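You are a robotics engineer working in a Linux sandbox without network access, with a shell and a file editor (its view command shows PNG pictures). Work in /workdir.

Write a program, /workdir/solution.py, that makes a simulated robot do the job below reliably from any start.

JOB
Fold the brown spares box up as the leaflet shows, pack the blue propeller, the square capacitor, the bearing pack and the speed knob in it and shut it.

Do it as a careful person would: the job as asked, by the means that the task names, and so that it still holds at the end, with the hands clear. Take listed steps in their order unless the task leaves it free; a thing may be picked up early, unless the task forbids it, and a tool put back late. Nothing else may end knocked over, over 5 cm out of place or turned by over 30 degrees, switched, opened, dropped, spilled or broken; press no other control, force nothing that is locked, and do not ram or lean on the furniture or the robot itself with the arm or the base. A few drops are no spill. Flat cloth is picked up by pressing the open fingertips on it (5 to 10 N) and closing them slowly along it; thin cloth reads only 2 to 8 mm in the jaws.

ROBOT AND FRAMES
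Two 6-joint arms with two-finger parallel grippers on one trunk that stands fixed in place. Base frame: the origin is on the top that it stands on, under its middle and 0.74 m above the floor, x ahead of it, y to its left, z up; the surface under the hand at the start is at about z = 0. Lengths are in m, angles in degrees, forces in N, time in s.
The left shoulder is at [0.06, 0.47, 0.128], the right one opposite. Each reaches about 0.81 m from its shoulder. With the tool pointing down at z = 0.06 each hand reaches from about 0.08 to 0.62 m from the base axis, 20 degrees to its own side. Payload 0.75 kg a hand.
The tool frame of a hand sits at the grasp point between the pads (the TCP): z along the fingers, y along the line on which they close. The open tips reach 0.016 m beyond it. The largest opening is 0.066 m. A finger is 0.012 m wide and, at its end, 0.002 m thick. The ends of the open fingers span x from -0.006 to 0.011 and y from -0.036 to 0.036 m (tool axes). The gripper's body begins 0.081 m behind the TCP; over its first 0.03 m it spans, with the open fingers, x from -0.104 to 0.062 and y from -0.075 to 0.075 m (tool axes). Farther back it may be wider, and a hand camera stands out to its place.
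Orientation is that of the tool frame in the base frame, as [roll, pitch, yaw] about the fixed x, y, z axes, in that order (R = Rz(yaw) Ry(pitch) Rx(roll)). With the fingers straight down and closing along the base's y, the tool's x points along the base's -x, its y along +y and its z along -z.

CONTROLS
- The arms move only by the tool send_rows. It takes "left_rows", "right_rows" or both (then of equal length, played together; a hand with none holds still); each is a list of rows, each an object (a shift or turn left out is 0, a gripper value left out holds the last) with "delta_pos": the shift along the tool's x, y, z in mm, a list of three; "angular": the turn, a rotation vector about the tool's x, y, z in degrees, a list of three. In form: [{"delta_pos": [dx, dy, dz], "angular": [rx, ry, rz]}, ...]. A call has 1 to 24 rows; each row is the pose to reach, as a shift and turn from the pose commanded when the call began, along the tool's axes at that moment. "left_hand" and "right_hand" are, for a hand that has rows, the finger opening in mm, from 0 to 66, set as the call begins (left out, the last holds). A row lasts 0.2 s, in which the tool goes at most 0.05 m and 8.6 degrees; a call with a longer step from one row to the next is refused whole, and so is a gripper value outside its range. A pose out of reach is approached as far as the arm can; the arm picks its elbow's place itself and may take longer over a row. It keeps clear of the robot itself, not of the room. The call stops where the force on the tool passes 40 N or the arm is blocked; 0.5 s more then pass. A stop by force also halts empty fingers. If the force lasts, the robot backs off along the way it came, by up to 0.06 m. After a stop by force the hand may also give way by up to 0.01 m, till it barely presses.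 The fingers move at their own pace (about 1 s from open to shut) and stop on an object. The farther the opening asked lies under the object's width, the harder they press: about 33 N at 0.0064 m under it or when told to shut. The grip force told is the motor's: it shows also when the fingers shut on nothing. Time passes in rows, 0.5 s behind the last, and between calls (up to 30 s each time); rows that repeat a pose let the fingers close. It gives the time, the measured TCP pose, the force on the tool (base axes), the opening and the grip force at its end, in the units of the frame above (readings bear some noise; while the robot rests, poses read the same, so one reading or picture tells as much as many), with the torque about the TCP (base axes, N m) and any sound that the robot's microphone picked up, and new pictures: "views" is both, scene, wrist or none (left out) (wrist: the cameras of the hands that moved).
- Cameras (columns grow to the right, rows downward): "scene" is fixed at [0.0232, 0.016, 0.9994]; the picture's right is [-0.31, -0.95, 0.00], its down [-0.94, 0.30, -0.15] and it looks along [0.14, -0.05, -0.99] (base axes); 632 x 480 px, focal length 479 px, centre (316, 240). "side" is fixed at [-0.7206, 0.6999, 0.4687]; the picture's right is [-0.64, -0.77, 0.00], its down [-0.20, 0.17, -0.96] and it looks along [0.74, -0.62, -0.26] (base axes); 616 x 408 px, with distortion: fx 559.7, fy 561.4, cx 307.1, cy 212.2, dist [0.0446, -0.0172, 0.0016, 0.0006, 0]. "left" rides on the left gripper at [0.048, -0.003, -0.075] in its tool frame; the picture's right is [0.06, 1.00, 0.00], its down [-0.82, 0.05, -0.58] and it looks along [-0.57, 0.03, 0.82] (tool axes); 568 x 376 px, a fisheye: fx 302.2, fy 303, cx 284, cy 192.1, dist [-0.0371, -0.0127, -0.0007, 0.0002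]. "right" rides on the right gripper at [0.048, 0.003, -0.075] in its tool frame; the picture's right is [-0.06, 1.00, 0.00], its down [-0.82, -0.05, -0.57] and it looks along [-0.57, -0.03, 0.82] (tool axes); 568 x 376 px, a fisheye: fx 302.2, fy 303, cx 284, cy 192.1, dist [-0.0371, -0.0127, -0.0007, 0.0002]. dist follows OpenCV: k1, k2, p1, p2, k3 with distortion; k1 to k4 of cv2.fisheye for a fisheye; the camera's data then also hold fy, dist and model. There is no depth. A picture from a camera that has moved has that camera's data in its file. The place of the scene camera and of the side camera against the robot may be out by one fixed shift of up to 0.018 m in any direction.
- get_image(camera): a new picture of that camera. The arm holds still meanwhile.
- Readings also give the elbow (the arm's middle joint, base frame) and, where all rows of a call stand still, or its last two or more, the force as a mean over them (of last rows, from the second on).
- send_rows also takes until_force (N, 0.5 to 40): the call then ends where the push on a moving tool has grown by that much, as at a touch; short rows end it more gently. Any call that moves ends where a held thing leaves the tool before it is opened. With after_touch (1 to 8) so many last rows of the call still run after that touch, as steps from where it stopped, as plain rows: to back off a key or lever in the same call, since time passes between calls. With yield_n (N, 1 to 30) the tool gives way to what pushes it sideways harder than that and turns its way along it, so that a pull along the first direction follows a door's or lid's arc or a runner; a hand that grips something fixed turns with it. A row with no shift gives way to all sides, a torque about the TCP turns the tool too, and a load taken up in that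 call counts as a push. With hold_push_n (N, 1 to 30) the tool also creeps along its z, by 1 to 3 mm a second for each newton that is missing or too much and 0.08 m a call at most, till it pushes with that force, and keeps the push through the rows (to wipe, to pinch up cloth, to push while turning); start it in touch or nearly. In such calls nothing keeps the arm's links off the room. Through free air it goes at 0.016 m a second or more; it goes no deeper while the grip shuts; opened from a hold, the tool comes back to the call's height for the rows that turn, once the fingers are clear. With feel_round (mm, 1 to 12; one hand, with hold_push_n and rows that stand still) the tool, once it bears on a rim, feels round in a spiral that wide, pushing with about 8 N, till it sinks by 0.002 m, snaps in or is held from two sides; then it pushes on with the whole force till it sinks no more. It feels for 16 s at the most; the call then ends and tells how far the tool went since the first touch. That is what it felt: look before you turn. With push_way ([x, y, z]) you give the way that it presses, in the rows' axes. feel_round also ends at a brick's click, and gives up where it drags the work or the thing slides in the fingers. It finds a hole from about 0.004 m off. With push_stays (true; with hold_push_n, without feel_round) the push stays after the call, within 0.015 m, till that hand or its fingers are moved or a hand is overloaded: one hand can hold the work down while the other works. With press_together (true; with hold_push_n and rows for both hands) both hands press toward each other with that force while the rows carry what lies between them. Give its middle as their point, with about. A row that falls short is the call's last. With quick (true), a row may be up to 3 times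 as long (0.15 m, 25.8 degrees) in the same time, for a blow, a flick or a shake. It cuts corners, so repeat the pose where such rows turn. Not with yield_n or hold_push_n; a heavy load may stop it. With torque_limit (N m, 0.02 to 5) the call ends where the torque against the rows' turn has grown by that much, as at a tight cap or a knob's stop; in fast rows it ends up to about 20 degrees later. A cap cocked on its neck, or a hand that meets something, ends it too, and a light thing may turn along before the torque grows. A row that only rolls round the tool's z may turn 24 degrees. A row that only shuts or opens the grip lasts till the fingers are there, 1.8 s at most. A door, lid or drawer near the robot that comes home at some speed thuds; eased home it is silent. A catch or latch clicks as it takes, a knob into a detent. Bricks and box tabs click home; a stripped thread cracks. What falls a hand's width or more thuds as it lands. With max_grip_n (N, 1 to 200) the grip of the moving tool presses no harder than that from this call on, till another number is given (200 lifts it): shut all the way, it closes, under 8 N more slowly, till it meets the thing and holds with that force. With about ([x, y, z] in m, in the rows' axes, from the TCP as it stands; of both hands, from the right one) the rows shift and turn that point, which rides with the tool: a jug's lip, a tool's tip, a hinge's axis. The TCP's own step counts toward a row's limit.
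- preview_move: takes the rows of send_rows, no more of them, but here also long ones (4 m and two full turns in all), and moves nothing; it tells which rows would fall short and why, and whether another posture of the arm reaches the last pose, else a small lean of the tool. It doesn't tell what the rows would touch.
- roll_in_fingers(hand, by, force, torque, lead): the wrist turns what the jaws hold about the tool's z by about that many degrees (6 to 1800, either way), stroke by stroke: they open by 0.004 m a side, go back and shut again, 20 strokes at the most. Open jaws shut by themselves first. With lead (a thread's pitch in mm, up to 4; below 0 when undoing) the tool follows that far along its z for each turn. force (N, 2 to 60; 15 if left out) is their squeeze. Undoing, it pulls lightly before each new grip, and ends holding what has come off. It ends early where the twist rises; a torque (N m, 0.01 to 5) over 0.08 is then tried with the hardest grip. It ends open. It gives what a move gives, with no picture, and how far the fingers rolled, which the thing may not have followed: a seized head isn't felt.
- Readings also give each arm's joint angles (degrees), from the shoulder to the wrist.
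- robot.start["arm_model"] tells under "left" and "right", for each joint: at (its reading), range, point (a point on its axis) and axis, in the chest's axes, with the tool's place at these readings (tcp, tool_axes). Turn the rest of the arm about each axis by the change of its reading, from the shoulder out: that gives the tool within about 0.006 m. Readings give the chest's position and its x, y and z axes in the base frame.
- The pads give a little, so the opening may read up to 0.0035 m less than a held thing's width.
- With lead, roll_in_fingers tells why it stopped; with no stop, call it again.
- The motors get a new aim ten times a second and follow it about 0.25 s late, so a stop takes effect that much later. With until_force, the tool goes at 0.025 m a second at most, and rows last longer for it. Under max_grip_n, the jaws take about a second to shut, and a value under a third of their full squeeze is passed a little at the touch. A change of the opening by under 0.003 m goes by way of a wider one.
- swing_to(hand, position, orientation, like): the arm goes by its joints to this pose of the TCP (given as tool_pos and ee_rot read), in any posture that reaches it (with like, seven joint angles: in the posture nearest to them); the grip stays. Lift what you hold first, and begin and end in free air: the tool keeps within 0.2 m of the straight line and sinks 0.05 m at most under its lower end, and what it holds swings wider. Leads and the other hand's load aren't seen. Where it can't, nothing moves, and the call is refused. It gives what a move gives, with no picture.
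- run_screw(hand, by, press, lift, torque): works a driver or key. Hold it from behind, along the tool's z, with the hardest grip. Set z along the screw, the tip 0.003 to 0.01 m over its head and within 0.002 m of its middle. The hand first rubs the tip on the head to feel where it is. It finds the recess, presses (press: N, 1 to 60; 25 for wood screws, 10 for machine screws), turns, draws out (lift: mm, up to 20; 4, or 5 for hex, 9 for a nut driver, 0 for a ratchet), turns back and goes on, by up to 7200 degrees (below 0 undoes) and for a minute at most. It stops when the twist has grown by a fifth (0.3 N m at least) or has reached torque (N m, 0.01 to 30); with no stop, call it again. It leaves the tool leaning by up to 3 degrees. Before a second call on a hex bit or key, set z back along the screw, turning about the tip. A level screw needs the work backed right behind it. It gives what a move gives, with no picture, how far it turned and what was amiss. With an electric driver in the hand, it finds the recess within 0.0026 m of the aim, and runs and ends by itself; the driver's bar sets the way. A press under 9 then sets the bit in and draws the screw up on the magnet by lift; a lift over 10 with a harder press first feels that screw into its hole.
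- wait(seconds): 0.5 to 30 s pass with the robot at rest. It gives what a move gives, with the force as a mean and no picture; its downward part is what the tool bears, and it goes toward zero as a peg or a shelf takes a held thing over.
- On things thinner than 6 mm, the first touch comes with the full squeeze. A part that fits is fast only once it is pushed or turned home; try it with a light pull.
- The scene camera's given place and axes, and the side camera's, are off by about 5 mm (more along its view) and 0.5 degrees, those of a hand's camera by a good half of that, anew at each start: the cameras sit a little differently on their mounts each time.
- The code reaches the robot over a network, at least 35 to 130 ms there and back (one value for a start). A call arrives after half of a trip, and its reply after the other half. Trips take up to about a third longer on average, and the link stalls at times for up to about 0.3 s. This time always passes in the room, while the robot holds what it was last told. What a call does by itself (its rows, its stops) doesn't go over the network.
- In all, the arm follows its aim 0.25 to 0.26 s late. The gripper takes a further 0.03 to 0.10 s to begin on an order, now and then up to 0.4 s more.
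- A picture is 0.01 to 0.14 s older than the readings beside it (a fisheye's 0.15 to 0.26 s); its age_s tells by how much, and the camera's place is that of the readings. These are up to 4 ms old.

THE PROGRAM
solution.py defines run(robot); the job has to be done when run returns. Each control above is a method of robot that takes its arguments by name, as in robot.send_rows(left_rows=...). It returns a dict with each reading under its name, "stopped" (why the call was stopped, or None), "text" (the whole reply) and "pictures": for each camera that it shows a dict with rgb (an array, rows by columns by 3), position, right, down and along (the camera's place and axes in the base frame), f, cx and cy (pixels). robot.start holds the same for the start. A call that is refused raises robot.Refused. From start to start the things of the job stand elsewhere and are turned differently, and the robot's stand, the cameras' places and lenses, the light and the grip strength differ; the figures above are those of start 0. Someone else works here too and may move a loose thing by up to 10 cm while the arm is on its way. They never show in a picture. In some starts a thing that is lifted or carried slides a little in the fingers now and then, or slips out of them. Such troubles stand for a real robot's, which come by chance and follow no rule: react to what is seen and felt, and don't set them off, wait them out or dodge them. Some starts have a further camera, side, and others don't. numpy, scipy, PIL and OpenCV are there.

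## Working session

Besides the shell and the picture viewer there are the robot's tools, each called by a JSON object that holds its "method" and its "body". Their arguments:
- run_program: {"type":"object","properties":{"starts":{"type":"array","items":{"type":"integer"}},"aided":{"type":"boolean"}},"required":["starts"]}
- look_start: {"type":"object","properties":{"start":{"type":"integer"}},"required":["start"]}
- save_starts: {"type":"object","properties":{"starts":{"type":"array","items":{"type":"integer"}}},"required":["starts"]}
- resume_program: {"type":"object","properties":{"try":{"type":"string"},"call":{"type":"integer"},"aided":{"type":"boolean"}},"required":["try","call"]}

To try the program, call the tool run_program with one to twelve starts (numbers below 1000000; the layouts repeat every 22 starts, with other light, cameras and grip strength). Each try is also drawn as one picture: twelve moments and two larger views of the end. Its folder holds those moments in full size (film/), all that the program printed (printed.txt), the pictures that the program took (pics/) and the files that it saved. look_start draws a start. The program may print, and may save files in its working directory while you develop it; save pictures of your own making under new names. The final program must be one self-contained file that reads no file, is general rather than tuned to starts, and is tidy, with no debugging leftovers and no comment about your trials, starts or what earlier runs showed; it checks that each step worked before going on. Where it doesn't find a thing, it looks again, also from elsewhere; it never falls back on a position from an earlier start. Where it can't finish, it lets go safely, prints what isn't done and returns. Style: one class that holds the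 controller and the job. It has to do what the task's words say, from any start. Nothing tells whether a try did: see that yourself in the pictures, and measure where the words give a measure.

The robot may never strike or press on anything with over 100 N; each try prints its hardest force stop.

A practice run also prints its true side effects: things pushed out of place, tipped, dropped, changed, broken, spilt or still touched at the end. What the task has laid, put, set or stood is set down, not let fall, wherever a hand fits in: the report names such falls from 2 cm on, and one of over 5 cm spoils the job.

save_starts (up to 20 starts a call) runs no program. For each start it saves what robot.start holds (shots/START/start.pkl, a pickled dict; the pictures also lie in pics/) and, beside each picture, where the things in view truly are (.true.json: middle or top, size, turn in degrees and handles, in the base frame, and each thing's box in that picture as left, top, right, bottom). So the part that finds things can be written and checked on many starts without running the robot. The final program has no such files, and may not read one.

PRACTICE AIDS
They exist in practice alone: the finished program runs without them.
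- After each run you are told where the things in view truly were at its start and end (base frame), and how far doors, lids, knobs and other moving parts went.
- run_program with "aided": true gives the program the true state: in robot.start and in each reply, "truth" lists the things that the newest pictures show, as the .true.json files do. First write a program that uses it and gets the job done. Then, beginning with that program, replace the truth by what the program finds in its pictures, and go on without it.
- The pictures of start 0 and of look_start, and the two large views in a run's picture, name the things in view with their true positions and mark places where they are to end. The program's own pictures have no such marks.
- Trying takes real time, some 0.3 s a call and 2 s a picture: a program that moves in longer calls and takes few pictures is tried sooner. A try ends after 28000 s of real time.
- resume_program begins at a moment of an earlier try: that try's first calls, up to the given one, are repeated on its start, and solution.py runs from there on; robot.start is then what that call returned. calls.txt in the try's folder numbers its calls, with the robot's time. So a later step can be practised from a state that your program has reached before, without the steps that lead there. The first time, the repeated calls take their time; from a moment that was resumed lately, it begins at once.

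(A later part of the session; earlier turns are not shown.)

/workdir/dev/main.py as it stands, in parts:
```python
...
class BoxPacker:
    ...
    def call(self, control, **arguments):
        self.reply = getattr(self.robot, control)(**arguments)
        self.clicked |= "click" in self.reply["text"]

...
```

{"method": "run_program", "body": {"starts": [3,6,4,27,30,31,32,33], "aided": true}}

```text
start 3: the program ran to its end; ended at 1457 s after 897 calls; force stops 0; side effects: none; picture: runs/079_start3/film.png
truly, at the start (base frame, m): brown spares box middle [0.156, 0.167, 0.002], turned 20.0 degrees; blue propeller middle [0.192, -0.207, 0.01], turned 17.0 degrees; brown spares box inside top [0.155, 0.168, 0.003], turned 20.0 degrees; square capacitor middle [0.078, -0.034, 0.009], turned -108.0 degrees; bearing pack middle [0.017, -0.24, 0.009], turned -179.0 degrees; speed knob middle [0.15, -0.309, 0.009], turned -156.0 degrees; brown spares box right front ear middle [0.295, 0.105, 0.002], turned to -0.0 degrees (shut 90.0, open 0.0); brown spares box inner wall middle [0.209, 0.018, 0.002], turned to 0.0 degrees (shut 90.0, open 0.0); brown spares box wall top middle [0.2, 0.044, 0.002], turned to -0.0 degrees (shut 90.0, open 0.0); brown spares box front wall middle [0.191, 0.069, 0.002], turned to -0.0 degrees (shut 90.0, open 0.0); brown spares box right side middle [0.26, 0.204, 0.002], turned to 0.0 degrees (shut 90.0, open 0.0); brown spares box left front ear middle [0.087, 0.03, 0.002], turned to -0.0 degrees (shut 90.0, open 0.0); brown spares box right back ear middle [0.225, 0.301, 0.002], turned to 0.0 degrees (shut 90.0, open 0.0); brown spares box left side middle [0.052, 0.129, 0.002], turned to 0.0 degrees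 (shut 90.0, open 0.0); brown spares box back wall middle [0.121, 0.264, 0.002], turned to -0.0 degrees (shut 90.0, open 0.0); brown spares box left back ear middle [0.017, 0.226, 0.002], turned to 0.0 degrees (shut 90.0, open 0.0)
truly, at the end (base frame, m): brown spares box middle [0.182, -0.033, 0.002], turned 1.0 degrees; blue propeller middle [0.153, -0.032, 0.013], turned -5.0 degrees; brown spares box inside top [0.182, -0.031, 0.003], turned 1.0 degrees; square capacitor middle [0.234, -0.056, 0.012], turned -179.0 degrees; bearing pack middle [0.231, -0.008, 0.012], turned -180.0 degrees; speed knob middle [0.189, -0.076, 0.012], turned -123.0 degrees; brown spares box back wall middle [0.18, 0.047, 0.026], turned to 87.6 degrees (shut 90.0, open 0.0); brown spares box right back ear middle [0.239, 0.044, 0.026], turned to 90.2 degrees (shut 90.0, open 0.0); brown spares box left back ear middle [0.12, 0.041, 0.026], turned to 90.2 degrees (shut 90.0, open 0.0); brown spares box lid middle [0.181, -0.026, 0.046], turned to 94.8 degrees (shut 90.0, open 0.0); brown spares box right lid wing middle [0.263, -0.026, 0.028], turned to 91.6 degrees (shut 90.0, open 0.0); brown spares box left lid wing middle [0.1, -0.03, 0.028], turned to 91.4 degrees (shut 90.0, open 0.0); brown spares box right side middle [0.268, -0.031, 0.026], turned to 89.7 degrees (shut 90.0, open 0.0); brown spares box left side middle [0.095, -0.035, 0.026], turned to 89.7 degrees (shut 90.0, open 0.0); brown spares box wall top middle [0.183, -0.109, 0.05], turned to 90.7 degrees (shut 90.0, open 0.0); brown spares box lid flap middle [0.183, -0.101, 0.024], turned to 84.9 degrees (shut 90.0, open 0.0)
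truly, parts that move: brown spares box right front ear turns from 90 (shut) to 0 (open) degrees: -0 at the start, -11.3 to 158.5 on the way, 89.6 at the end; brown spares box inner wall turns from 90 (shut) to 0 (open) degrees: 0 at the start, 0 to 110.8 on the way, 88.5 at the end; brown spares box wall top turns from 90 (shut) to 0 (open) degrees: -0 at the start, -0.2 to 98.5 on the way, 90.7 at the end; brown spares box front wall turns from 90 (shut) to 0 (open) degrees: -0 at the start, -0.1 to 90.6 on the way, 89.4 at the end; brown spares box right side turns from 90 (shut) to 0 (open) degrees: 0 at the start, 0 to 140 on the way, 89.7 at the end; brown spares box left front ear turns from 90 (shut) to 0 (open) degrees: -0 at the start, -13.5 to 159.3 on the way, 89.6 at the end; brown spares box right back ear turns from 90 (shut) to 0 (open) degrees: 0 at the start, -11.3 to 158 on the way, 90.2 at the end; brown spares box left side turns from 90 (shut) to 0 (open) degrees: 0 at the start, 0 to 141 on the way, 89.7 at the end

start 6: the program ran to its end; ended at 1478 s after 930 calls; force stops 0; side effects: none; picture: runs/079_start6/film.png
truly, at the start (base frame, m): brown spares box middle [0.12, -0.143, 0.002], turned 178.0 degrees; blue propeller middle [0.268, 0.164, 0.01], turned 17.0 degrees; brown spares box inside top [0.12, -0.144, 0.003], turned 178.0 degrees; square capacitor middle [0.14, 0.197, 0.009], turned 102.0 degrees; bearing pack middle [0.087, 0.248, 0.009], turned 87.0 degrees; speed knob middle [0.025, 0.279, 0.009], turned -96.0 degrees; marker pen middle [0.48, 0.4, 0.009], turned -78.0 degrees; brown spares box left lid wing middle [0.212, -0.351, 0.002], turned to 0.0 degrees (shut 90.0, open 0.0);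 desk calendar middle [0.56, 0.26, 0.065], turned -98.0 degrees; leaflet middle [0.428, -0.161, 0.133], turned -104.0 degrees; brown spares box left back ear middle [0.226, -0.25, 0.002], turned to 0.0 degrees (shut 90.0, open 0.0); brown spares box lid flap middle [0.108, -0.437, 0.002], turned to 0.0 degrees (shut 90.0, open 0.0); brown spares box lid middle [0.112, -0.344, 0.002], turned to 0.0 degrees (shut 90.0, open 0.0); brown spares box back wall middle [0.116, -0.246, 0.002], turned to -0.0 degrees (shut 90.0, open 0.0); brown spares box left side middle [0.231, -0.147, 0.002], turned to 0.0 degrees (shut 90.0, open 0.0)
truly, at the end (base frame, m): brown spares box middle [0.182, 0.029, 0.002], turned 179.0 degrees; blue propeller middle [0.15, 0.034, 0.013], turned 112.0 degrees; brown spares box inside top [0.182, 0.027, 0.003], turned 179.0 degrees; square capacitor middle [0.236, 0.055, 0.012], turned 180.0 degrees; bearing pack middle [0.234, 0.004, 0.012], turned 178.0 degrees; speed knob middle [0.189, 0.075, 0.012], turned -101.0 degrees; brown spares box back wall middle [0.181, -0.051, 0.026], turned to 87.8 degrees (shut 90.0, open 0.0); brown spares box left back ear middle [0.241, -0.046, 0.026], turned to 91.7 degrees (shut 90.0, open 0.0); brown spares box right back ear middle [0.122, -0.045, 0.026], turned to 91.7 degrees (shut 90.0, open 0.0); brown spares box lid middle [0.182, 0.022, 0.046], turned to 94.5 degrees (shut 90.0, open 0.0); brown spares box left lid wing middle [0.264, 0.024, 0.028], turned to 90.6 degrees (shut 90.0, open 0.0); brown spares box right lid wing middle [0.1, 0.025, 0.028], turned to 90.9 degrees (shut 90.0, open 0.0); brown spares box left side middle [0.269, 0.028, 0.026], turned to 89.8 degrees (shut 90.0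, open 0.0); brown spares box right side middle [0.095, 0.03, 0.026], turned to 89.8 degrees (shut 90.0, open 0.0); leaflet middle [0.428, -0.161, 0.133], turned -104.0 degrees; brown spares box wall top middle [0.183, 0.105, 0.05], turned to 89.7 degrees (shut 90.0, open 0.0)
truly, parts that move: brown spares box left lid wing turns from 90 (shut) to 0 (open) degrees: 0 at the start, -0.9 to 152.7 on the way, 90.6 at the end; brown spares box left back ear turns from 90 (shut) to 0 (open) degrees: 0 at the start, -9.9 to 157.2 on the way, 91.7 at the end; brown spares box lid flap turns from 90 (shut) to 0 (open) degrees: 0 at the start, -16.5 to 131.7 on the way, 85.2 at the end; brown spares box lid turns from 90 (shut) to 0 (open) degrees: 0 at the start, -1.2 to 94.7 on the way, 94.5 at the end; brown spares box back wall turns from 90 (shut) to 0 (open) degrees: -0 at the start, -1.3 to 90.7 on the way, 87.8 at the end; brown spares box left side turns from 90 (shut) to 0 (open) degrees: 0 at the start, 0 to 139.3 on the way, 89.8 at the end; brown spares box right lid wing turns from 90 (shut) to 0 (open) degrees: 0 at the start, 0 to 152.9 on the way, 90.9 at the end; brown spares box inner wall turns from 90 (shut) to 0 (open) degrees: 0 at the start, 0 to 109 on the way, 89.4 at the end

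start 4: the program ran to its end; ended at 1369 s after 900 calls; force stops 0; side effects: none; picture: runs/079_start4/film.png
truly, at the start (base frame, m): brown spares box middle [0.256, 0.128, 0.002], turned 38.0 degrees; blue propeller middle [0.111, -0.234, 0.01], turned 8.0 degrees; brown spares box inside top [0.255, 0.129, 0.003], turned 38.0 degrees; square capacitor middle [0.247, -0.099, 0.009], turned -112.0 degrees; bearing pack middle [0.084, -0.088, 0.009], turned 168.0 degrees; speed knob middle [0.332, -0.132, 0.009], turned -15.0 degrees; brown spares box right side middle [0.343, 0.197, 0.002], turned to 0.0 degrees (shut 90.0, open 0.0); brown spares box right front ear middle [0.408, 0.114, 0.002], turned to -0.0 degrees (shut 90.0, open 0.0); brown spares box front wall middle [0.32, 0.047, 0.002], turned to -0.0 degrees (shut 90.0, open 0.0); brown spares box wall top middle [0.337, 0.025, 0.002], turned to -0.0 degrees (shut 90.0, open 0.0); brown spares box inner wall middle [0.354, 0.004, 0.002], turned to 0.0 degrees (shut 90.0, open 0.0); brown spares box right back ear middle [0.279, 0.277, 0.002], turned to 0.0 degrees (shut 90.0, open 0.0); brown spares box back wall middle [0.192, 0.209, 0.002], turned to -0.0 degrees (shut 90.0, open 0.0); brown spares box left side middle [0.169, 0.059, 0.002], turned to 0.0 degrees (shut 90.0, open 0.0); brown spares box left front ear middle [0.235, -0.023, 0.002], turned to -0.0 degrees (shut 90.0, open 0.0); brown spares box left back ear middle [0.106, 0.14, 0.002], turned to 0.0 degrees (shut 90.0, open 0.0)
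truly, at the end (base frame, m): brown spares box middle [0.183, -0.031, 0.002], turned 2.0 degrees; blue propeller middle [0.154, -0.031, 0.013], turned -3.0 degrees; brown spares box inside top [0.183, -0.03, 0.003], turned 2.0 degrees; square capacitor middle [0.236, -0.051, 0.012], turned -178.0 degrees; bearing pack middle [0.229, -0.003, 0.012], turned 2.0 degrees; speed knob middle [0.188, -0.074, 0.012], turned -14.0 degrees; brown spares box back wall middle [0.181, 0.049, 0.026], turned to 87.5 degrees (shut 90.0, open 0.0); brown spares box right back ear middle [0.241, 0.046, 0.026], turned to 89.4 degrees (shut 90.0, open 0.0); brown spares box left back ear middle [0.122, 0.043, 0.026], turned to 89.4 degrees (shut 90.0, open 0.0); brown spares box lid middle [0.183, -0.024, 0.046], turned to 94.8 degrees (shut 90.0, open 0.0); brown spares box left lid wing middle [0.101, -0.029, 0.028], turned to 90.5 degrees (shut 90.0, open 0.0); brown spares box right lid wing middle [0.265, -0.024, 0.028], turned to 89.8 degrees (shut 90.0, open 0.0); brown spares box right side middle [0.27, -0.029, 0.026], turned to 89.7 degrees (shut 90.0, open 0.0); brown spares box left side middle [0.097, -0.034, 0.026], turned to 89.7 degrees (shut 90.0, open 0.0); brown spares box wall top middle [0.185, -0.107, 0.05], turned to 90.7 degrees (shut 90.0, open 0.0); brown spares box lid flap middle [0.185, -0.099, 0.024], turned to 84.8 degrees (shut 90.0, open 0.0)
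truly, parts that move: brown spares box right side turns from 90 (shut) to 0 (open) degrees: 0 at the start, 0 to 139.9 on the way, 89.7 at the end; brown spares box right front ear turns from 90 (shut) to 0 (open) degrees: -0 at the start, -11.2 to 158.4 on the way, 89.6 at the end; brown spares box front wall turns from 90 (shut) to 0 (open) degrees: -0 at the start, -0.1 to 90.6 on the way, 89.4 at the end; brown spares box wall top turns from 90 (shut) to 0 (open) degrees: -0 at the start, -0.2 to 98.9 on the way, 90.7 at the end; brown spares box inner wall turns from 90 (shut) to 0 (open) degrees: 0 at the start, 0 to 110.4 on the way, 88.5 at the end; brown spares box right back ear turns from 90 (shut) to 0 (open) degrees: 0 at the start, -11.1 to 157.7 on the way, 89.4 at the end; brown spares box back wall turns from 90 (shut) to 0 (open) degrees: -0 at the start, -0.4 to 90.7 on the way, 87.5 at the end; brown spares box left side turns from 90 (shut) to 0 (open) degrees: 0 at the start, 0 to 139.7 on the way, 89.7 at the end

start 27: the program ran to its end; ended at 1493 s after 971 calls; force stops 0; side effects: none; picture: runs/079_start27/film.png
truly, at the start (base frame, m): brown spares box middle [0.185, -0.074, 0.002], turned -148.0 degrees; blue propeller middle [0.326, 0.124, 0.01], turned 69.0 degrees; brown spares box inside top [0.186, -0.076, 0.003], turned -148.0 degrees; square capacitor middle [0.152, 0.194, 0.009], turned -120.0 degrees; bearing pack middle [0.28, 0.234, 0.009], turned 135.0 degrees; speed knob middle [0.289, 0.325, 0.009], turned 11.0 degrees; brown spares box left side middle [0.279, -0.016, 0.002], turned to 0.0 degrees (shut 90.0, open 0.0); brown spares box left front ear middle [0.224, 0.073, 0.002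], turned to -0.0 degrees (shut 90.0, open 0.0); brown spares box left back ear middle [0.333, -0.104, 0.002], turned to 0.0 degrees (shut 90.0, open 0.0); brown spares box front wall middle [0.131, 0.014, 0.002], turned to -0.0 degrees (shut 90.0, open 0.0); brown spares box back wall middle [0.239, -0.162, 0.002], turned to -0.0 degrees (shut 90.0, open 0.0); brown spares box wall top middle [0.117, 0.037, 0.002], turned to -0.0 degrees (shut 90.0, open 0.0); brown spares box inner wall middle [0.103, 0.06, 0.002], turned to 0.0 degrees (shut 90.0, open 0.0); brown spares box left lid wing middle [0.378, -0.196, 0.002], turned to 0.0 degrees (shut 90.0, open 0.0); leaflet middle [0.528, -0.148, 0.133], turned -90.0 degrees; brown spares box right side middle [0.091, -0.132, 0.002], turned to 0.0 degrees (shut 90.0, open 0.0)
truly, at the end (base frame, m): brown spares box middle [0.187, 0.033, 0.002], turned 179.0 degrees; blue propeller middle [0.157, 0.029, 0.013], turned -4.0 degrees; brown spares box inside top [0.187, 0.031, 0.003], turned 179.0 degrees; square capacitor middle [0.242, 0.055, 0.012], turned -1.0 degrees; bearing pack middle [0.237, 0.005, 0.012], turned 178.0 degrees; brown spares box back wall middle [0.185, -0.047, 0.026], turned to 87.6 degrees (shut 90.0, open 0.0); brown spares box left back ear middle [0.245, -0.044, 0.026], turned to 90.6 degrees (shut 90.0, open 0.0); brown spares box lid middle [0.187, 0.026, 0.046], turned to 94.9 degrees (shut 90.0, open 0.0); brown spares box right lid wing middle [0.105, 0.03, 0.028], turned to 91.4 degrees (shut 90.0, open 0.0); brown spares box left lid wing middle [0.269, 0.026, 0.028], turned to 90.1 degrees (shut 90.0, open 0.0); brown spares box right side middle [0.1, 0.035, 0.026], turned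 to 89.7 degrees (shut 90.0, open 0.0); brown spares box left side middle [0.273, 0.031, 0.026], turned to 89.7 degrees (shut 90.0, open 0.0); brown spares box wall top middle [0.188, 0.109, 0.05], turned to 90.4 degrees (shut 90.0, open 0.0); brown spares box lid flap middle [0.188, 0.101, 0.023], turned to 84.8 degrees (shut 90.0, open 0.0); brown spares box inner wall middle [0.188, 0.105, 0.026], turned to 88.8 degrees (shut 90.0, open 0.0); brown spares box front wall middle [0.188, 0.112, 0.026], turned to 89.4 degrees (shut 90.0, open 0.0)
truly, parts that move: brown spares box left side turns from 90 (shut) to 0 (open) degrees: 0 at the start, 0 to 138.7 on the way, 89.7 at the end; brown spares box left front ear turns from 90 (shut) to 0 (open) degrees: -0 at the start, -8.6 to 159.1 on the way, 89.6 at the end; brown spares box left back ear turns from 90 (shut) to 0 (open) degrees: 0 at the start, -8.5 to 158.3 on the way, 90.6 at the end; brown spares box front wall turns from 90 (shut) to 0 (open) degrees: -0 at the start, -0.1 to 90.6 on the way, 89.4 at the end; brown spares box back wall turns from 90 (shut) to 0 (open) degrees: -0 at the start, -0.5 to 90.7 on the way, 87.6 at the end; brown spares box wall top turns from 90 (shut) to 0 (open) degrees: -0 at the start, -0.3 to 98.3 on the way, 90.4 at the end; brown spares box inner wall turns from 90 (shut) to 0 (open) degrees: 0 at the start, 0 to 110.9 on the way, 88.8 at the end; brown spares box left lid wing turns from 90 (shut) to 0 (open) degrees: 0 at the start, -1.2 to 151.9 on the way, 90.1 at the end

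start 30: the program ran to its end; ended at 1448 s after 962 calls; force stops 0; side effects: none; picture: runs/079_start30/film.png
truly, at the start (base frame, m): brown spares box middle [0.18, -0.118, 0.002], turned -169.0 degrees; blue propeller middle [0.303, 0.148, 0.01], turned 37.0 degrees; brown spares box inside top [0.18, -0.12, 0.003], turned -169.0 degrees; square capacitor middle [0.093, 0.178, 0.009], turned -97.0 degrees; bearing pack middle [0.056, 0.101, 0.009], turned 147.0 degrees; speed knob middle [0.261, 0.256, 0.009], turned 126.0 degrees; leaflet middle [0.468, -0.167, 0.133], turned -90.0 degrees; brown spares box left side middle [0.288, -0.096, 0.002], turned to 0.0 degrees (shut 90.0, open 0.0); brown spares box left front ear middle [0.268, 0.006, 0.002], turned to -0.0 degrees (shut 90.0, open 0.0); brown spares box left back ear middle [0.308, -0.197, 0.002], turned to 0.0 degrees (shut 90.0, open 0.0); desk calendar middle [0.56, 0.21, 0.065], turned -98.0 degrees; brown spares box front wall middle [0.159, -0.017, 0.002], turned to -0.0 degrees (shut 90.0, open 0.0); brown spares box wall top middle [0.154, 0.01, 0.002], turned to -0.0 degrees (shut 90.0, open 0.0); marker pen middle [0.48, 0.35, 0.009], turned -78.0 degrees; brown spares box inner wall middle [0.149, 0.036, 0.002], turned to 0.0 degrees (shut 90.0, open 0.0); brown spares box back wall middle [0.2, -0.219, 0.002], turned to -0.0 degrees (shut 90.0, open 0.0)
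truly, at the end (base frame, m): brown spares box middle [0.186, 0.029, 0.002], turned 180.0 degrees; blue propeller middle [0.154, 0.029, 0.013], turned 112.0 degrees; brown spares box inside top [0.186, 0.027, 0.003], turned 180.0 degrees; square capacitor middle [0.24, 0.052, 0.012], turned -1.0 degrees; bearing pack middle [0.236, 0.002, 0.012], turned 179.0 degrees; speed knob middle [0.192, 0.074, 0.012], turned 122.0 degrees; brown spares box back wall middle [0.185, -0.051, 0.026], turned to 87.9 degrees (shut 90.0, open 0.0); brown spares box left back ear middle [0.245, -0.046, 0.026], turned to 92.4 degrees (shut 90.0, open 0.0); brown spares box right back ear middle [0.125, -0.045, 0.026], turned to 92.4 degrees (shut 90.0, open 0.0); brown spares box lid middle [0.186, 0.022, 0.046], turned to 94.7 degrees (shut 90.0, open 0.0); brown spares box left lid wing middle [0.268, 0.024, 0.028], turned to 89.2 degrees (shut 90.0, open 0.0); brown spares box right lid wing middle [0.104, 0.025, 0.028], turned to 91.0 degrees (shut 90.0, open 0.0); brown spares box left side middle [0.272, 0.028, 0.026], turned to 89.8 degrees (shut 90.0, open 0.0); brown spares box right side middle [0.099, 0.03, 0.026], turned to 89.8 degrees (shut 90.0, open 0.0); brown spares box wall top middle [0.186, 0.105, 0.05], turned to 91.1 degrees (shut 90.0, open 0.0); brown spares box lid flap middle [0.186, 0.097, 0.023], turned to 85.1 degrees (shut 90.0, open 0.0)
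truly, parts that move: brown spares box left side turns from 90 (shut) to 0 (open) degrees: 0 at the start, 0 to 139.8 on the way, 89.8 at the end; brown spares box left front ear turns from 90 (shut) to 0 (open) degrees: -0 at the start, -10.9 to 158.9 on the way, 89.6 at the end; brown spares box left back ear turns from 90 (shut) to 0 (open) degrees: 0 at the start, -10.9 to 157.1 on the way, 92.4 at the end; brown spares box front wall turns from 90 (shut) to 0 (open) degrees: -0 at the start, -0.1 to 90.8 on the way, 89.4 at the end; brown spares box wall top turns from 90 (shut) to 0 (open) degrees: -0 at the start, -0.3 to 98.7 on the way, 91.1 at the end; brown spares box inner wall turns from 90 (shut) to 0 (open) degrees: 0 at the start, 0 to 110.6 on the way, 88.1 at the end; brown spares box back wall turns from 90 (shut) to 0 (open) degrees: -0 at the start, -0.5 to 90.7 on the way, 87.9 at the end; brown spares box left lid wing turns from 90 (shut) to 0 (open) degrees: 0 at the start, -1.5 to 150.3 on the way, 89.2 at the end

start 31: the program ran to its end; ended at 1464 s after 931 calls; force stops 0; side effects: none; picture: runs/079_start31/film.png
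truly, at the start (base frame, m): brown spares box middle [0.142, -0.135, 0.002], turned 179.0 degrees; blue propeller middle [0.116, 0.246, 0.01], turned 3.0 degrees; brown spares box inside top [0.142, -0.137, 0.003], turned 179.0 degrees; square capacitor middle [0.107, 0.122, 0.009], turned -106.0 degrees; bearing pack middle [0.224, 0.154, 0.009], turned 53.0 degrees; speed knob middle [0.244, 0.09, 0.009], turned 10.0 degrees; brown spares box left front ear middle [0.255, -0.032, 0.002], turned to -0.0 degrees (shut 90.0, open 0.0); brown spares box left side middle [0.253, -0.137, 0.002], turned to 0.0 degrees (shut 90.0, open 0.0); brown spares box front wall middle [0.144, -0.032, 0.002], turned to -0.0 degrees (shut 90.0, open 0.0); leaflet middle [0.503, -0.143, 0.133], turned -77.0 degrees; brown spares box wall top middle [0.145, -0.005, 0.002], turned to -0.0 degrees (shut 90.0, open 0.0); brown spares box inner wall middle [0.145, 0.022, 0.002], turned to 0.0 degrees (shut 90.0, open 0.0); brown spares box left back ear middle [0.251, -0.24, 0.002], turned to 0.0 degrees (shut 90.0, open 0.0); brown spares box back wall middle [0.14, -0.238, 0.002], turned to -0.0 degrees (shut 90.0, open 0.0); desk calendar middle [0.61, 0.26, 0.065], turned -98.0 degrees; marker pen middle [0.53, 0.4, 0.009], turned -78.0 degrees
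truly, at the end (base frame, m): brown spares box middle [0.184, 0.031, 0.002], turned 178.0 degrees; blue propeller middle [0.152, 0.034, 0.013], turned 112.0 degrees; brown spares box inside top [0.184, 0.03, 0.003], turned 178.0 degrees; square capacitor middle [0.239, 0.054, 0.012], turned -2.0 degrees; bearing pack middle [0.236, 0.005, 0.012], turned 178.0 degrees; speed knob middle [0.192, 0.077, 0.012], turned -21.0 degrees; brown spares box back wall middle [0.181, -0.049, 0.026], turned to 87.7 degrees (shut 90.0, open 0.0); brown spares box left back ear middle [0.241, -0.046, 0.026], turned to 91.3 degrees (shut 90.0, open 0.0); brown spares box right back ear middle [0.121, -0.041, 0.026], turned to 91.3 degrees (shut 90.0, open 0.0); brown spares box lid middle [0.184, 0.024, 0.046], turned to 94.6 degrees (shut 90.0, open 0.0); brown spares box left lid wing middle [0.265, 0.024, 0.028], turned to 90.9 degrees (shut 90.0, open 0.0); brown spares box right lid wing middle [0.102, 0.03, 0.028], turned to 91.7 degrees (shut 90.0, open 0.0); brown spares box left side middle [0.271, 0.028, 0.026], turned to 89.7 degrees (shut 90.0, open 0.0); brown spares box right side middle [0.097, 0.035, 0.026], turned to 89.7 degrees (shut 90.0, open 0.0); brown spares box wall top middle [0.187, 0.107, 0.05], turned to 90.4 degrees (shut 90.0, open 0.0); brown spares box lid flap middle [0.187, 0.099, 0.024], turned to 85.1 degrees (shut 90.0, open 0.0)
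truly, parts that move: brown spares box left front ear turns from 90 (shut) to 0 (open) degrees: -0 at the start, -9.3 to 159.2 on the way, 89.6 at the end; brown spares box left side turns from 90 (shut) to 0 (open) degrees: 0 at the start, 0 to 139 on the way, 89.7 at the end; brown spares box front wall turns from 90 (shut) to 0 (open) degrees: -0 at the start, -0.1 to 90.4 on the way, 89.4 at the end; brown spares box wall top turns from 90 (shut) to 0 (open) degrees: -0 at the start, -0.2 to 98.1 on the way, 90.4 at the end; brown spares box inner wall turns from 90 (shut) to 0 (open) degrees: 0 at the start, 0 to 110.3 on the way, 88.7 at the end; brown spares box left back ear turns from 90 (shut) to 0 (open) degrees: 0 at the start, -9.3 to 158.1 on the way, 91.3 at the end; brown spares box back wall turns from 90 (shut) to 0 (open) degrees: -0 at the start, -0.6 to 90.7 on the way, 87.7 at the end; brown spares box right front ear turns from 90 (shut) to 0 (open) degrees: -0 at the start, -12.9 to 158.5 on the way, 89.6 at the end

start 32: the program ran to its end; ended at 1524 s after 961 calls; force stops 0; side effects: none; picture: runs/079_start32/film.png
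truly, at the start (base frame, m): brown spares box middle [0.054, -0.152, 0.002], turned 172.0 degrees; blue propeller middle [0.315, 0.139, 0.01], turned 71.0 degrees; brown spares box inside top [0.053, -0.153, 0.003], turned 172.0 degrees; square capacitor middle [0.034, 0.203, 0.009], turned -103.0 degrees; bearing pack middle [0.193, 0.32, 0.009], turned 143.0 degrees; speed knob middle [0.099, 0.129, 0.009], turned 131.0 degrees; leaflet middle [0.506, -0.251, 0.133], turned -73.0 degrees; brown spares box left lid wing middle [0.126, -0.368, 0.002], turned to 0.0 degrees (shut 90.0, open 0.0); brown spares box left back ear middle [0.149, -0.268, 0.002], turned to 0.0 degrees (shut 90.0, open 0.0); marker pen middle [0.53, 0.35, 0.009], turned -78.0 degrees; desk calendar middle [0.61, 0.21, 0.065], turned -98.0 degrees; brown spares box left side middle [0.163, -0.166, 0.002], turned to 0.0 degrees (shut 90.0, open 0.0); brown spares box lid middle [0.027, -0.351, 0.002], turned to -0.0 degrees (shut 90.0, open 0.0)
truly, at the end (base frame, m): brown spares box middle [0.18, 0.032, 0.002], turned 178.0 degrees; blue propeller middle [0.148, 0.033, 0.013], turned 116.0 degrees; brown spares box inside top [0.18, 0.03, 0.003], turned 178.0 degrees; square capacitor middle [0.235, 0.052, 0.012], turned -2.0 degrees; bearing pack middle [0.23, 0.003, 0.012], turned 176.0 degrees; speed knob middle [0.188, 0.074, 0.012], turned 123.0 degrees; brown spares box back wall middle [0.177, -0.048, 0.026], turned to 88.0 degrees (shut 90.0, open 0.0); brown spares box right back ear middle [0.118, -0.04, 0.026], turned to 93.5 degrees (shut 90.0, open 0.0); brown spares box left back ear middle [0.237, -0.045, 0.026], turned to 92.8 degrees (shut 90.0, open 0.0); brown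 spares box lid middle [0.18, 0.025, 0.046], turned to 94.5 degrees (shut 90.0, open 0.0); brown spares box right lid wing middle [0.098, 0.03, 0.028], turned to 91.6 degrees (shut 90.0, open 0.0); brown spares box left lid wing middle [0.262, 0.024, 0.028], turned to 90.6 degrees (shut 90.0, open 0.0); brown spares box right side middle [0.093, 0.035, 0.026], turned to 89.8 degrees (shut 90.0, open 0.0); brown spares box left side middle [0.267, 0.029, 0.026], turned to 89.7 degrees (shut 90.0, open 0.0); brown spares box wall top middle [0.183, 0.108, 0.05], turned to 91.0 degrees (shut 90.0, open 0.0); brown spares box lid flap middle [0.183, 0.1, 0.024], turned to 85.3 degrees (shut 90.0, open 0.0)
truly, parts that move: brown spares box left lid wing turns from 90 (shut) to 0 (open) degrees: 0 at the start, -1.3 to 152.7 on the way, 90.6 at the end; brown spares box left back ear turns from 90 (shut) to 0 (open) degrees: 0 at the start, -10.2 to 155.9 on the way, 92.8 at the end; brown spares box left side turns from 90 (shut) to 0 (open) degrees: 0 at the start, 0 to 139.5 on the way, 89.7 at the end; brown spares box lid turns from 90 (shut) to 0 (open) degrees: -0 at the start, -2.3 to 94.5 on the way, 94.5 at the end; brown spares box back wall turns from 90 (shut) to 0 (open) degrees: -0 at the start, -0.6 to 90.7 on the way, 88 at the end; brown spares box right lid wing turns from 90 (shut) to 0 (open) degrees: 0 at the start, 0 to 154.2 on the way, 91.6 at the end; brown spares box left front ear turns from 90 (shut) to 0 (open) degrees: -0 at the start, -10.2 to 159 on the way, 89.6 at the end; brown spares box inner wall turns from 90 (shut) to 0 (open) degrees: 0 at the start, 0 to 110.9 on the way, 88.1 at the end

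start 33: the program ran to its end; ended at 1396 s after 922 calls; force stops 0; side effects: none; picture: runs/079_start33/film.png
truly, at the start (base frame, m): brown spares box middle [0.189, 0.066, 0.002], turned -38.0 degrees; blue propeller middle [0.007, -0.21, 0.01], turned 46.0 degrees; brown spares box inside top [0.19, 0.068, 0.003], turned -38.0 degrees; square capacitor middle [0.274, -0.307, 0.009], turned 167.0 degrees; bearing pack middle [0.151, -0.254, 0.009], turned -52.0 degrees; speed knob middle [0.28, -0.168, 0.009], turned 155.0 degrees; brown spares box lid flap middle [0.369, 0.3, 0.002], turned to 0.0 degrees (shut 90.0, open 0.0); brown spares box left lid wing middle [0.235, 0.289, 0.002], turned to 0.0 degrees (shut 90.0, open 0.0); brown spares box lid middle [0.312, 0.226, 0.002], turned to 0.0 degrees (shut 90.0, open 0.0); brown spares box right lid wing middle [0.394, 0.167, 0.002], turned to 0.0 degrees (shut 90.0, open 0.0); brown spares box left back ear middle [0.165, 0.215, 0.002], turned to 0.0 degrees (shut 90.0, open 0.0); brown spares box back wall middle [0.252, 0.148, 0.002], turned to -0.0 degrees (shut 90.0, open 0.0); brown spares box right front ear middle [0.213, -0.084, 0.002], turned to -0.0 degrees (shut 90.0, open 0.0)
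truly, at the end (base frame, m): brown spares box middle [0.187, -0.03, 0.002], turned 1.0 degrees; blue propeller middle [0.159, -0.03, 0.013], turned -5.0 degrees; brown spares box inside top [0.187, -0.029, 0.003], turned 1.0 degrees; square capacitor middle [0.236, -0.054, 0.012], turned -1.0 degrees; bearing pack middle [0.236, -0.005, 0.012], turned -178.0 degrees; speed knob middle [0.193, -0.074, 0.012], turned 157.0 degrees; brown spares box back wall middle [0.186, 0.05, 0.026], turned to 87.6 degrees (shut 90.0, open 0.0); brown spares box right back ear middle [0.245, 0.046, 0.026], turned to 90.5 degrees (shut 90.0, open 0.0); brown spares box left back ear middle [0.126, 0.044, 0.026], turned to 90.2 degrees (shut 90.0, open 0.0); brown spares box lid middle [0.187, -0.023, 0.046], turned to 94.9 degrees (shut 90.0, open 0.0); brown spares box right lid wing middle [0.269, -0.024, 0.028], turned to 90.6 degrees (shut 90.0, open 0.0); brown spares box left lid wing middle [0.105, -0.027, 0.028], turned to 90.9 degrees (shut 90.0, open 0.0); brown spares box right side middle [0.273, -0.029, 0.026], turned to 89.7 degrees (shut 90.0, open 0.0); brown spares box left side middle [0.1, -0.032, 0.026], turned to 89.8 degrees (shut 90.0, open 0.0); brown spares box wall top middle [0.188, -0.106, 0.049], turned to 91.2 degrees (shut 90.0, open 0.0); brown spares box lid flap middle [0.188, -0.098, 0.023], turned to 84.8 degrees (shut 90.0, open 0.0)
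truly, parts that move: brown spares box lid flap turns from 90 (shut) to 0 (open) degrees: 0 at the start, -17.1 to 131.5 on the way, 84.8 at the end; brown spares box left lid wing turns from 90 (shut) to 0 (open) degrees: 0 at the start, 0 to 153.1 on the way, 90.9 at the end; brown spares box lid turns from 90 (shut) to 0 (open) degrees: 0 at the start, -4.5 to 94.9 on the way, 94.9 at the end; brown spares box right lid wing turns from 90 (shut) to 0 (open) degrees: 0 at the start, -0.8 to 152.9 on the way, 90.6 at the end; brown spares box left back ear turns from 90 (shut) to 0 (open) degrees: 0 at the start, -12.7 to 158.7 on the way, 90.2 at the end; brown spares box back wall turns from 90 (shut) to 0 (open) degrees: -0 at the start, -0.6 to 90.7 on the way, 87.6 at the end; brown spares box right front ear turns from 90 (shut) to 0 (open) degrees: -0 at the start, -9.4 to 158.2 on the way, 89.6 at the end; brown spares box left side turns from 90 (shut) to 0 (open) degrees: 0 at the start, 0 to 140.6 on the way, 89.8 at the end
```

```bash
cd /workdir && tools/a
```

```text
#### 079_start27 0@46 1@172 2@270 3@349 4@404 5@451 6@511 7@576 8@626 9@724 10@750 11@915 12@963  t=1484 real=1060
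Trying again, because the blue propeller is not between the fingers [clear_bench:829/park:814/pick:760].
   TEXT 92 ['stopped in row 8 (left hand): the held thing left the tool; the commanded pose is now the '] clear_bench:829/park:815/carry:768/travel:402 [-3.8, 2.6, 0.4] [-0.6, 0.5, -1.6]
Trying again, because stopped in row 8 (left hand): the held thing left the tool;  [park:815/carry:768/travel:402].
   TEXT 480 ['stopped in row 3 (left hand): the held thing left the tool; the commanded pose is now the '] all:1084/lock_front_wall:1068/roll_inner_wall:1048 [-0.6, 2.1, 1.2] [-0.9, -2.2, 1.6]
   TEXT 482 ['stopped in row 2 (left hand): the held thing left the tool; the commanded pose is now the '] all:1084/lock_front_wall:1068/roll_inner_wall:1047 [0.2, -0.6, 2.0] [-1.5, -3.5, 2.7]
   TEXT 874 ['stopped (left hand): the held thing left the tool; the commanded pose is now the measured '] res:1229/pack:1221/carry:768/travel:403/anchor:312 [1.1, -0.8, 0.4] [0.6, 0.2, -0.4]
Trying again, because the blue propeller has slipped out [pack_spares:1229/pack:1221/carry:771].
== END err [-0.9  0.6  0.7] fS=90 fBE=91 FW=89 BW=88 WT=90 IW=89 fW=90 nS=90 FL=85 nW=91 LID=95
#### 079_start3 0@43 1@128 2@226 3@305 4@360 5@407 6@467 7@532 8@582 9@680 10@706 11@841 12@889  t=1448 real=1049
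   TEXT 435 ['stopped in row 2 (right hand): the held thing left the tool; the commanded pose is now the'] all:1084/lock_front_wall:1068/roll_inner_wall:1047 [-0.3, 0.3, 2.0] [0.1, 0.1, 0.2]
   TEXT 437 ['stopped in row 3 (right hand): the held thing left the tool; the commanded pose is now the'] all:1084/lock_front_wall:1068/roll_inner_wall:1048 [-0.3, 1.1, 4.3] [0.4, 1.9, 2.3]
== END err [-1.8  2.8  1.6] WT=91 fS=90 fBE=90 nS=90 BW=88 nBE=90 fW=92 LID=95 nW=91 FL=85
#### 079_start30 0@43 1@166 2@264 3@373 4@428 5@475 6@529 7@594 8@644 9@742 10@768 11@906 12@954  t=1440 real=1082
   TEXT 285 ['stopped in row 9 (left hand): the held thing left the tool; the commanded pose is now the '] fold_sides:970/fold_side:942/pinch_side:930 [-0.7, 1.1, -2.7] [-0.5, 0.9, 1.2]
Trying again, because stopped in row 9 (left hand): the held thing left the tool;  [fold_sides:970/fold_side:942/pinch_side:930].
   TEXT 505 ['stopped in row 2 (left hand): the held thing left the tool; the commanded pose is now the '] all:1084/lock_front_wall:1068/roll_inner_wall:1047 [1.1, -2.2, 1.3] [-0.5, -1.4, 2.8]
== END err [ 0.5 -2.2  0.3] fS=90 fBE=92 WT=91 BW=88 fW=89 FL=85 LID=95 nW=91 nBE=92 nS=90
#### 079_start31 0@43 1@146 2@244 3@323 4@378 5@425 6@479 7@544 8@594 9@692 10@718 11@875 12@923  t=1454 real=1087
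   TEXT 453 ['stopped in row 2 (left hand): the held thing left the tool; the commanded pose is now the '] all:1084/lock_front_wall:1068/roll_inner_wall:1047 [-0.4, -0.5, 2.0] [-0.2, 0.0, 1.9]
Trying again, because the square capacitor has moved [pack_spares:1229/pack:1216/pick:755].
== END err [2.7 3.1 0.1] fS=90 WT=90 fBE=91 BW=88 fW=91 FL=85 LID=95 nW=92 nBE=91 nS=90
#### 079_start32 0@43 1@184 2@260 3@369 4@424 5@471 6@525 7@590 8@640 9@738 10@764 11@905 12@953  t=1514 real=1092
Trying again, because the blue propeller is not between the fingers [clear_bench:829/park:814/pick:760].
   TEXT 281 ['stopped in row 11 (left hand): the held thing left the tool; the commanded pose is now the'] fold_sides:970/fold_side:942/pinch_side:930 [-0.1, 2.0, -2.3] [-0.3, 0.1, 1.5]
Trying again, because stopped in row 11 (left hand): the held thing left the tool; [fold_sides:970/fold_side:942/pinch_side:930].
   TEXT 499 ['stopped in row 2 (left hand): the held thing left the tool; the commanded pose is now the '] all:1084/lock_front_wall:1068/roll_inner_wall:1047 [1.2, -3.0, -1.0] [0.5, -0.7, 2.5]
== END err [2.7 0.7 0.7] fW=91 fBE=93 fS=90 LID=94 BW=88 nW=92 WT=91 nS=90 nBE=94 FL=85
#### 079_start33 0@43 1@128 2@226 3@335 4@390 5@437 6@491 7@556 8@606 9@704 10@730 11@866 12@914  t=1387 real=1053
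   TEXT 247 ['stopped in row 10 (right hand): the held thing left the tool; the commanded pose is now th'] fold_sides:970/fold_side:942/pinch_side:930 [-0.1, 0.1, 3.9] [0.5, -0.5, -3.0]
Trying again, because stopped in row 10 (right hand): the held thing left the tool [fold_sides:970/fold_side:942/pinch_side:930].
   TEXT 467 ['stopped in row 2 (right hand): the held thing left the tool; the commanded pose is now the'] all:1084/lock_front_wall:1068/roll_inner_wall:1047 [-0.1, -1.0, -0.2] [0.3, 3.9, 0.8]
== END err [-2.4 -0.7 -0.2] FL=85 nW=91 LID=95 fW=91 nBE=90 BW=88 nS=90 fBE=90 WT=91 fS=90
#### 079_start4 0@43 1@158 2@234 3@313 4@368 5@415 6@469 7@534 8@584 9@682 10@708 11@844 12@892  t=1360 real=1014
   TEXT 443 ['stopped in row 2 (right hand): the held thing left the tool; the commanded pose is now the'] all:1084/lock_front_wall:1068/roll_inner_wall:1047 [-0.1, 1.3, 2.3] [-0.6, -1.4, 1.9]
== END err [0.7 0.9 0.5] fS=90 WT=91 fBE=89 BW=88 nS=90 nBE=89 fW=90 LID=95 FL=85 nW=90
#### 079_start6 0@43 1@162 2@260 3@339 4@394 5@441 6@497 7@562 8@612 9@710 10@736 11@874 12@922  t=1469 real=1064
Trying again, because the bearing pack has moved [clear_bench:829/park:814/pick:755].
   TEXT 470 ['stopped in row 3 (left hand): the held thing left the tool; the commanded pose is now the '] all:1084/lock_front_wall:1068/roll_inner_wall:1048 [-0.1, 1.2, 0.6] [-0.2, -1.7, 3.0]
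   TEXT 472 ['stopped in row 2 (left hand): the held thing left the tool; the commanded pose is now the '] all:1084/lock_front_wall:1068/roll_inner_wall:1047 [0.4, 0.4, 2.4] [-0.7, -1.4, 2.1]
   TEXT 474 ['stopped in row 3 (left hand): the held thing left the tool; the commanded pose is now the '] all:1084/lock_front_wall:1068/roll_inner_wall:1048 [0.4, -0.3, 0.6] [-0.7, -1.9, 3.3]
== END err [ 5.4 -0.8  0.2] fW=91 fBE=92 LID=94 BW=88 fS=90 nW=91 WT=90 nS=90 nBE=92
08:11:09
```

```bash
cd /workdir && cp dev/main.py dev/main_v3.py
cat >> dev/spy.py <<'EOF'
def linger(s):
    for _ in range(4): s.call('wait',seconds=30)
EOF
sed -i "s/| grep -v \"TEXT \[0-9\]\* \\\\\['heard/| grep -v 'TEXT.*held thing.*roll_inner' | grep -v \"TEXT [0-9]* \\\\['heard/" tools/a; cat tools/a; tools/m "0,12,extra=linger"; grep -h "click" runs/079_start3/out.txt | cut -c1-150; grep -B3 -A8 "slipped out" runs/079_start27/out.txt | cut -c1-170; sed -n '/^== 0/,/^== 1 /p' runs/079_start27/out.txt | cut -c1-170
```

```text
#!/bin/bash
n=${1:-$(basename $(ls -d /workdir/runs/* | tail -1) | cut -d_ -f1)}
for r in /workdir/runs/${n}_*; do echo "#### $(basename $r) $(grep '^== [0-9]' $r/out.txt | sed 's/== \([0-9]*\) .*@\([0-9]*\) .*/\1@\2/' | tr '\n' ' ') $(grep '^== [0-9]' $r/out.txt | tail -1 | sed 's/.* t=/t=/')"; grep -E 'Trying|TEXT|FAIL|END' $r/out.txt | grep -v 'TEXT.*held thing.*roll_inner' | grep -v "TEXT [0-9]* \['heard: click[a-z, ]*'\]" | cut -c1-${W:-230} | head -${H:-12}; done; date +%T
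   TEXT 454 ['heard: click, click'] finish_front_wall:1084/lock_front_wall:1073
863 locate blue propeller [ 381.  -250.5   40. ] [143] err [-3.   3.5 -4. ]
871 anchor left [2.1 1.1 2.3] 0.8s pack_spares:1229/pack:1221/carry:768/travel:403
   TEXT 874 ['stopped (left hand): the held thing left the tool; the commanded pose is now the measured '] res:1229/pack:1221/carry:768/travel:403/anchor:312 [1.1, -0.8, 
Trying again, because the blue propeller has slipped out [pack_spares:1229/pack:1221/carry:771].
887 survey [96 98] err [-1.4 -0.3  0.5] BW=28
890 locate blue propeller [ 177. -186.    0.] [143] err [ 3. -2. -6.]
915 locate blue propeller [154.5 -30.    0. ] [153] err [-4.5 -2.  -4. ]
== 11 pack the spares @915 t=1395 real=982
923 survey [96 98] err [-1.2 -0.1  0.5] 
946 paused tip [ 0.3 55.2 29.1] d [ 0.3  0.3 -2.5] w 66.1 F6 err [0.1 1.3 0.3] fBE=91 BW=88 WT=90 IW=89 FL=85 LID=95 nBE=91
952 paused tip [  0.8 231.  273.1] d [0.8 1.  3.1] w 66.1 F2 err [0.1 1.3 0.2] 
958 survey [95 97] back~88 lid~91 err [-1.2  0.1  0.5] 
== 0 find the flat box @46 t=71 real=63
61 search knob 167/5 [-1.   2.5  1. ] capa 145/5 [-0.5  0.5  0. ] pack 166/5 [0.5 3.  0. ] prop 149/5 [-3.5  4.  -6. ]
64 locate blue propeller [ 322.5 -120.    45. ] [146] err [-3.5  4.  -6. ]
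Trying again, because the blue propeller is not between the fingers [clear_bench:829/park:814/pick:760].
83 locate blue propeller [363. -93.  45.] [117, 139] err [-6.  4. -6.]
   TEXT 92 ['stopped in row 8 (left hand): the held thing left the tool; the commanded pose is now the '] clear_bench:829/park:815/carry:768/travel:402 [-3.8, 2.6, 0.4] [
Trying again, because stopped in row 8 (left hand): the held thing left the tool;  [park:815/carry:768/travel:402].
96 anchor left [ 0.5 -0.3  5.3] 0.8s clear_bench:829/let_go:411
105 locate blue propeller [ 378. -153.   40.] [147, 144] err [-3.  6. -6.]
123 locate bearing pack [ 280.5 -231.    45. ] [168] err [0.5 3.  0. ]
141 locate square capacitor [ 151.5 -193.5  120. ] [146] err [-0.5  0.5  0. ]
172 search knob 168/5 [-1.  1.  1.] capa 165/5 [ 0. -1.  0.] pack 150/5 [ 1.   2.5 -1. ] prop 131/5 [-1.5  5.  -4. ]
== 1 make room for it @172 t=241 real=179
```

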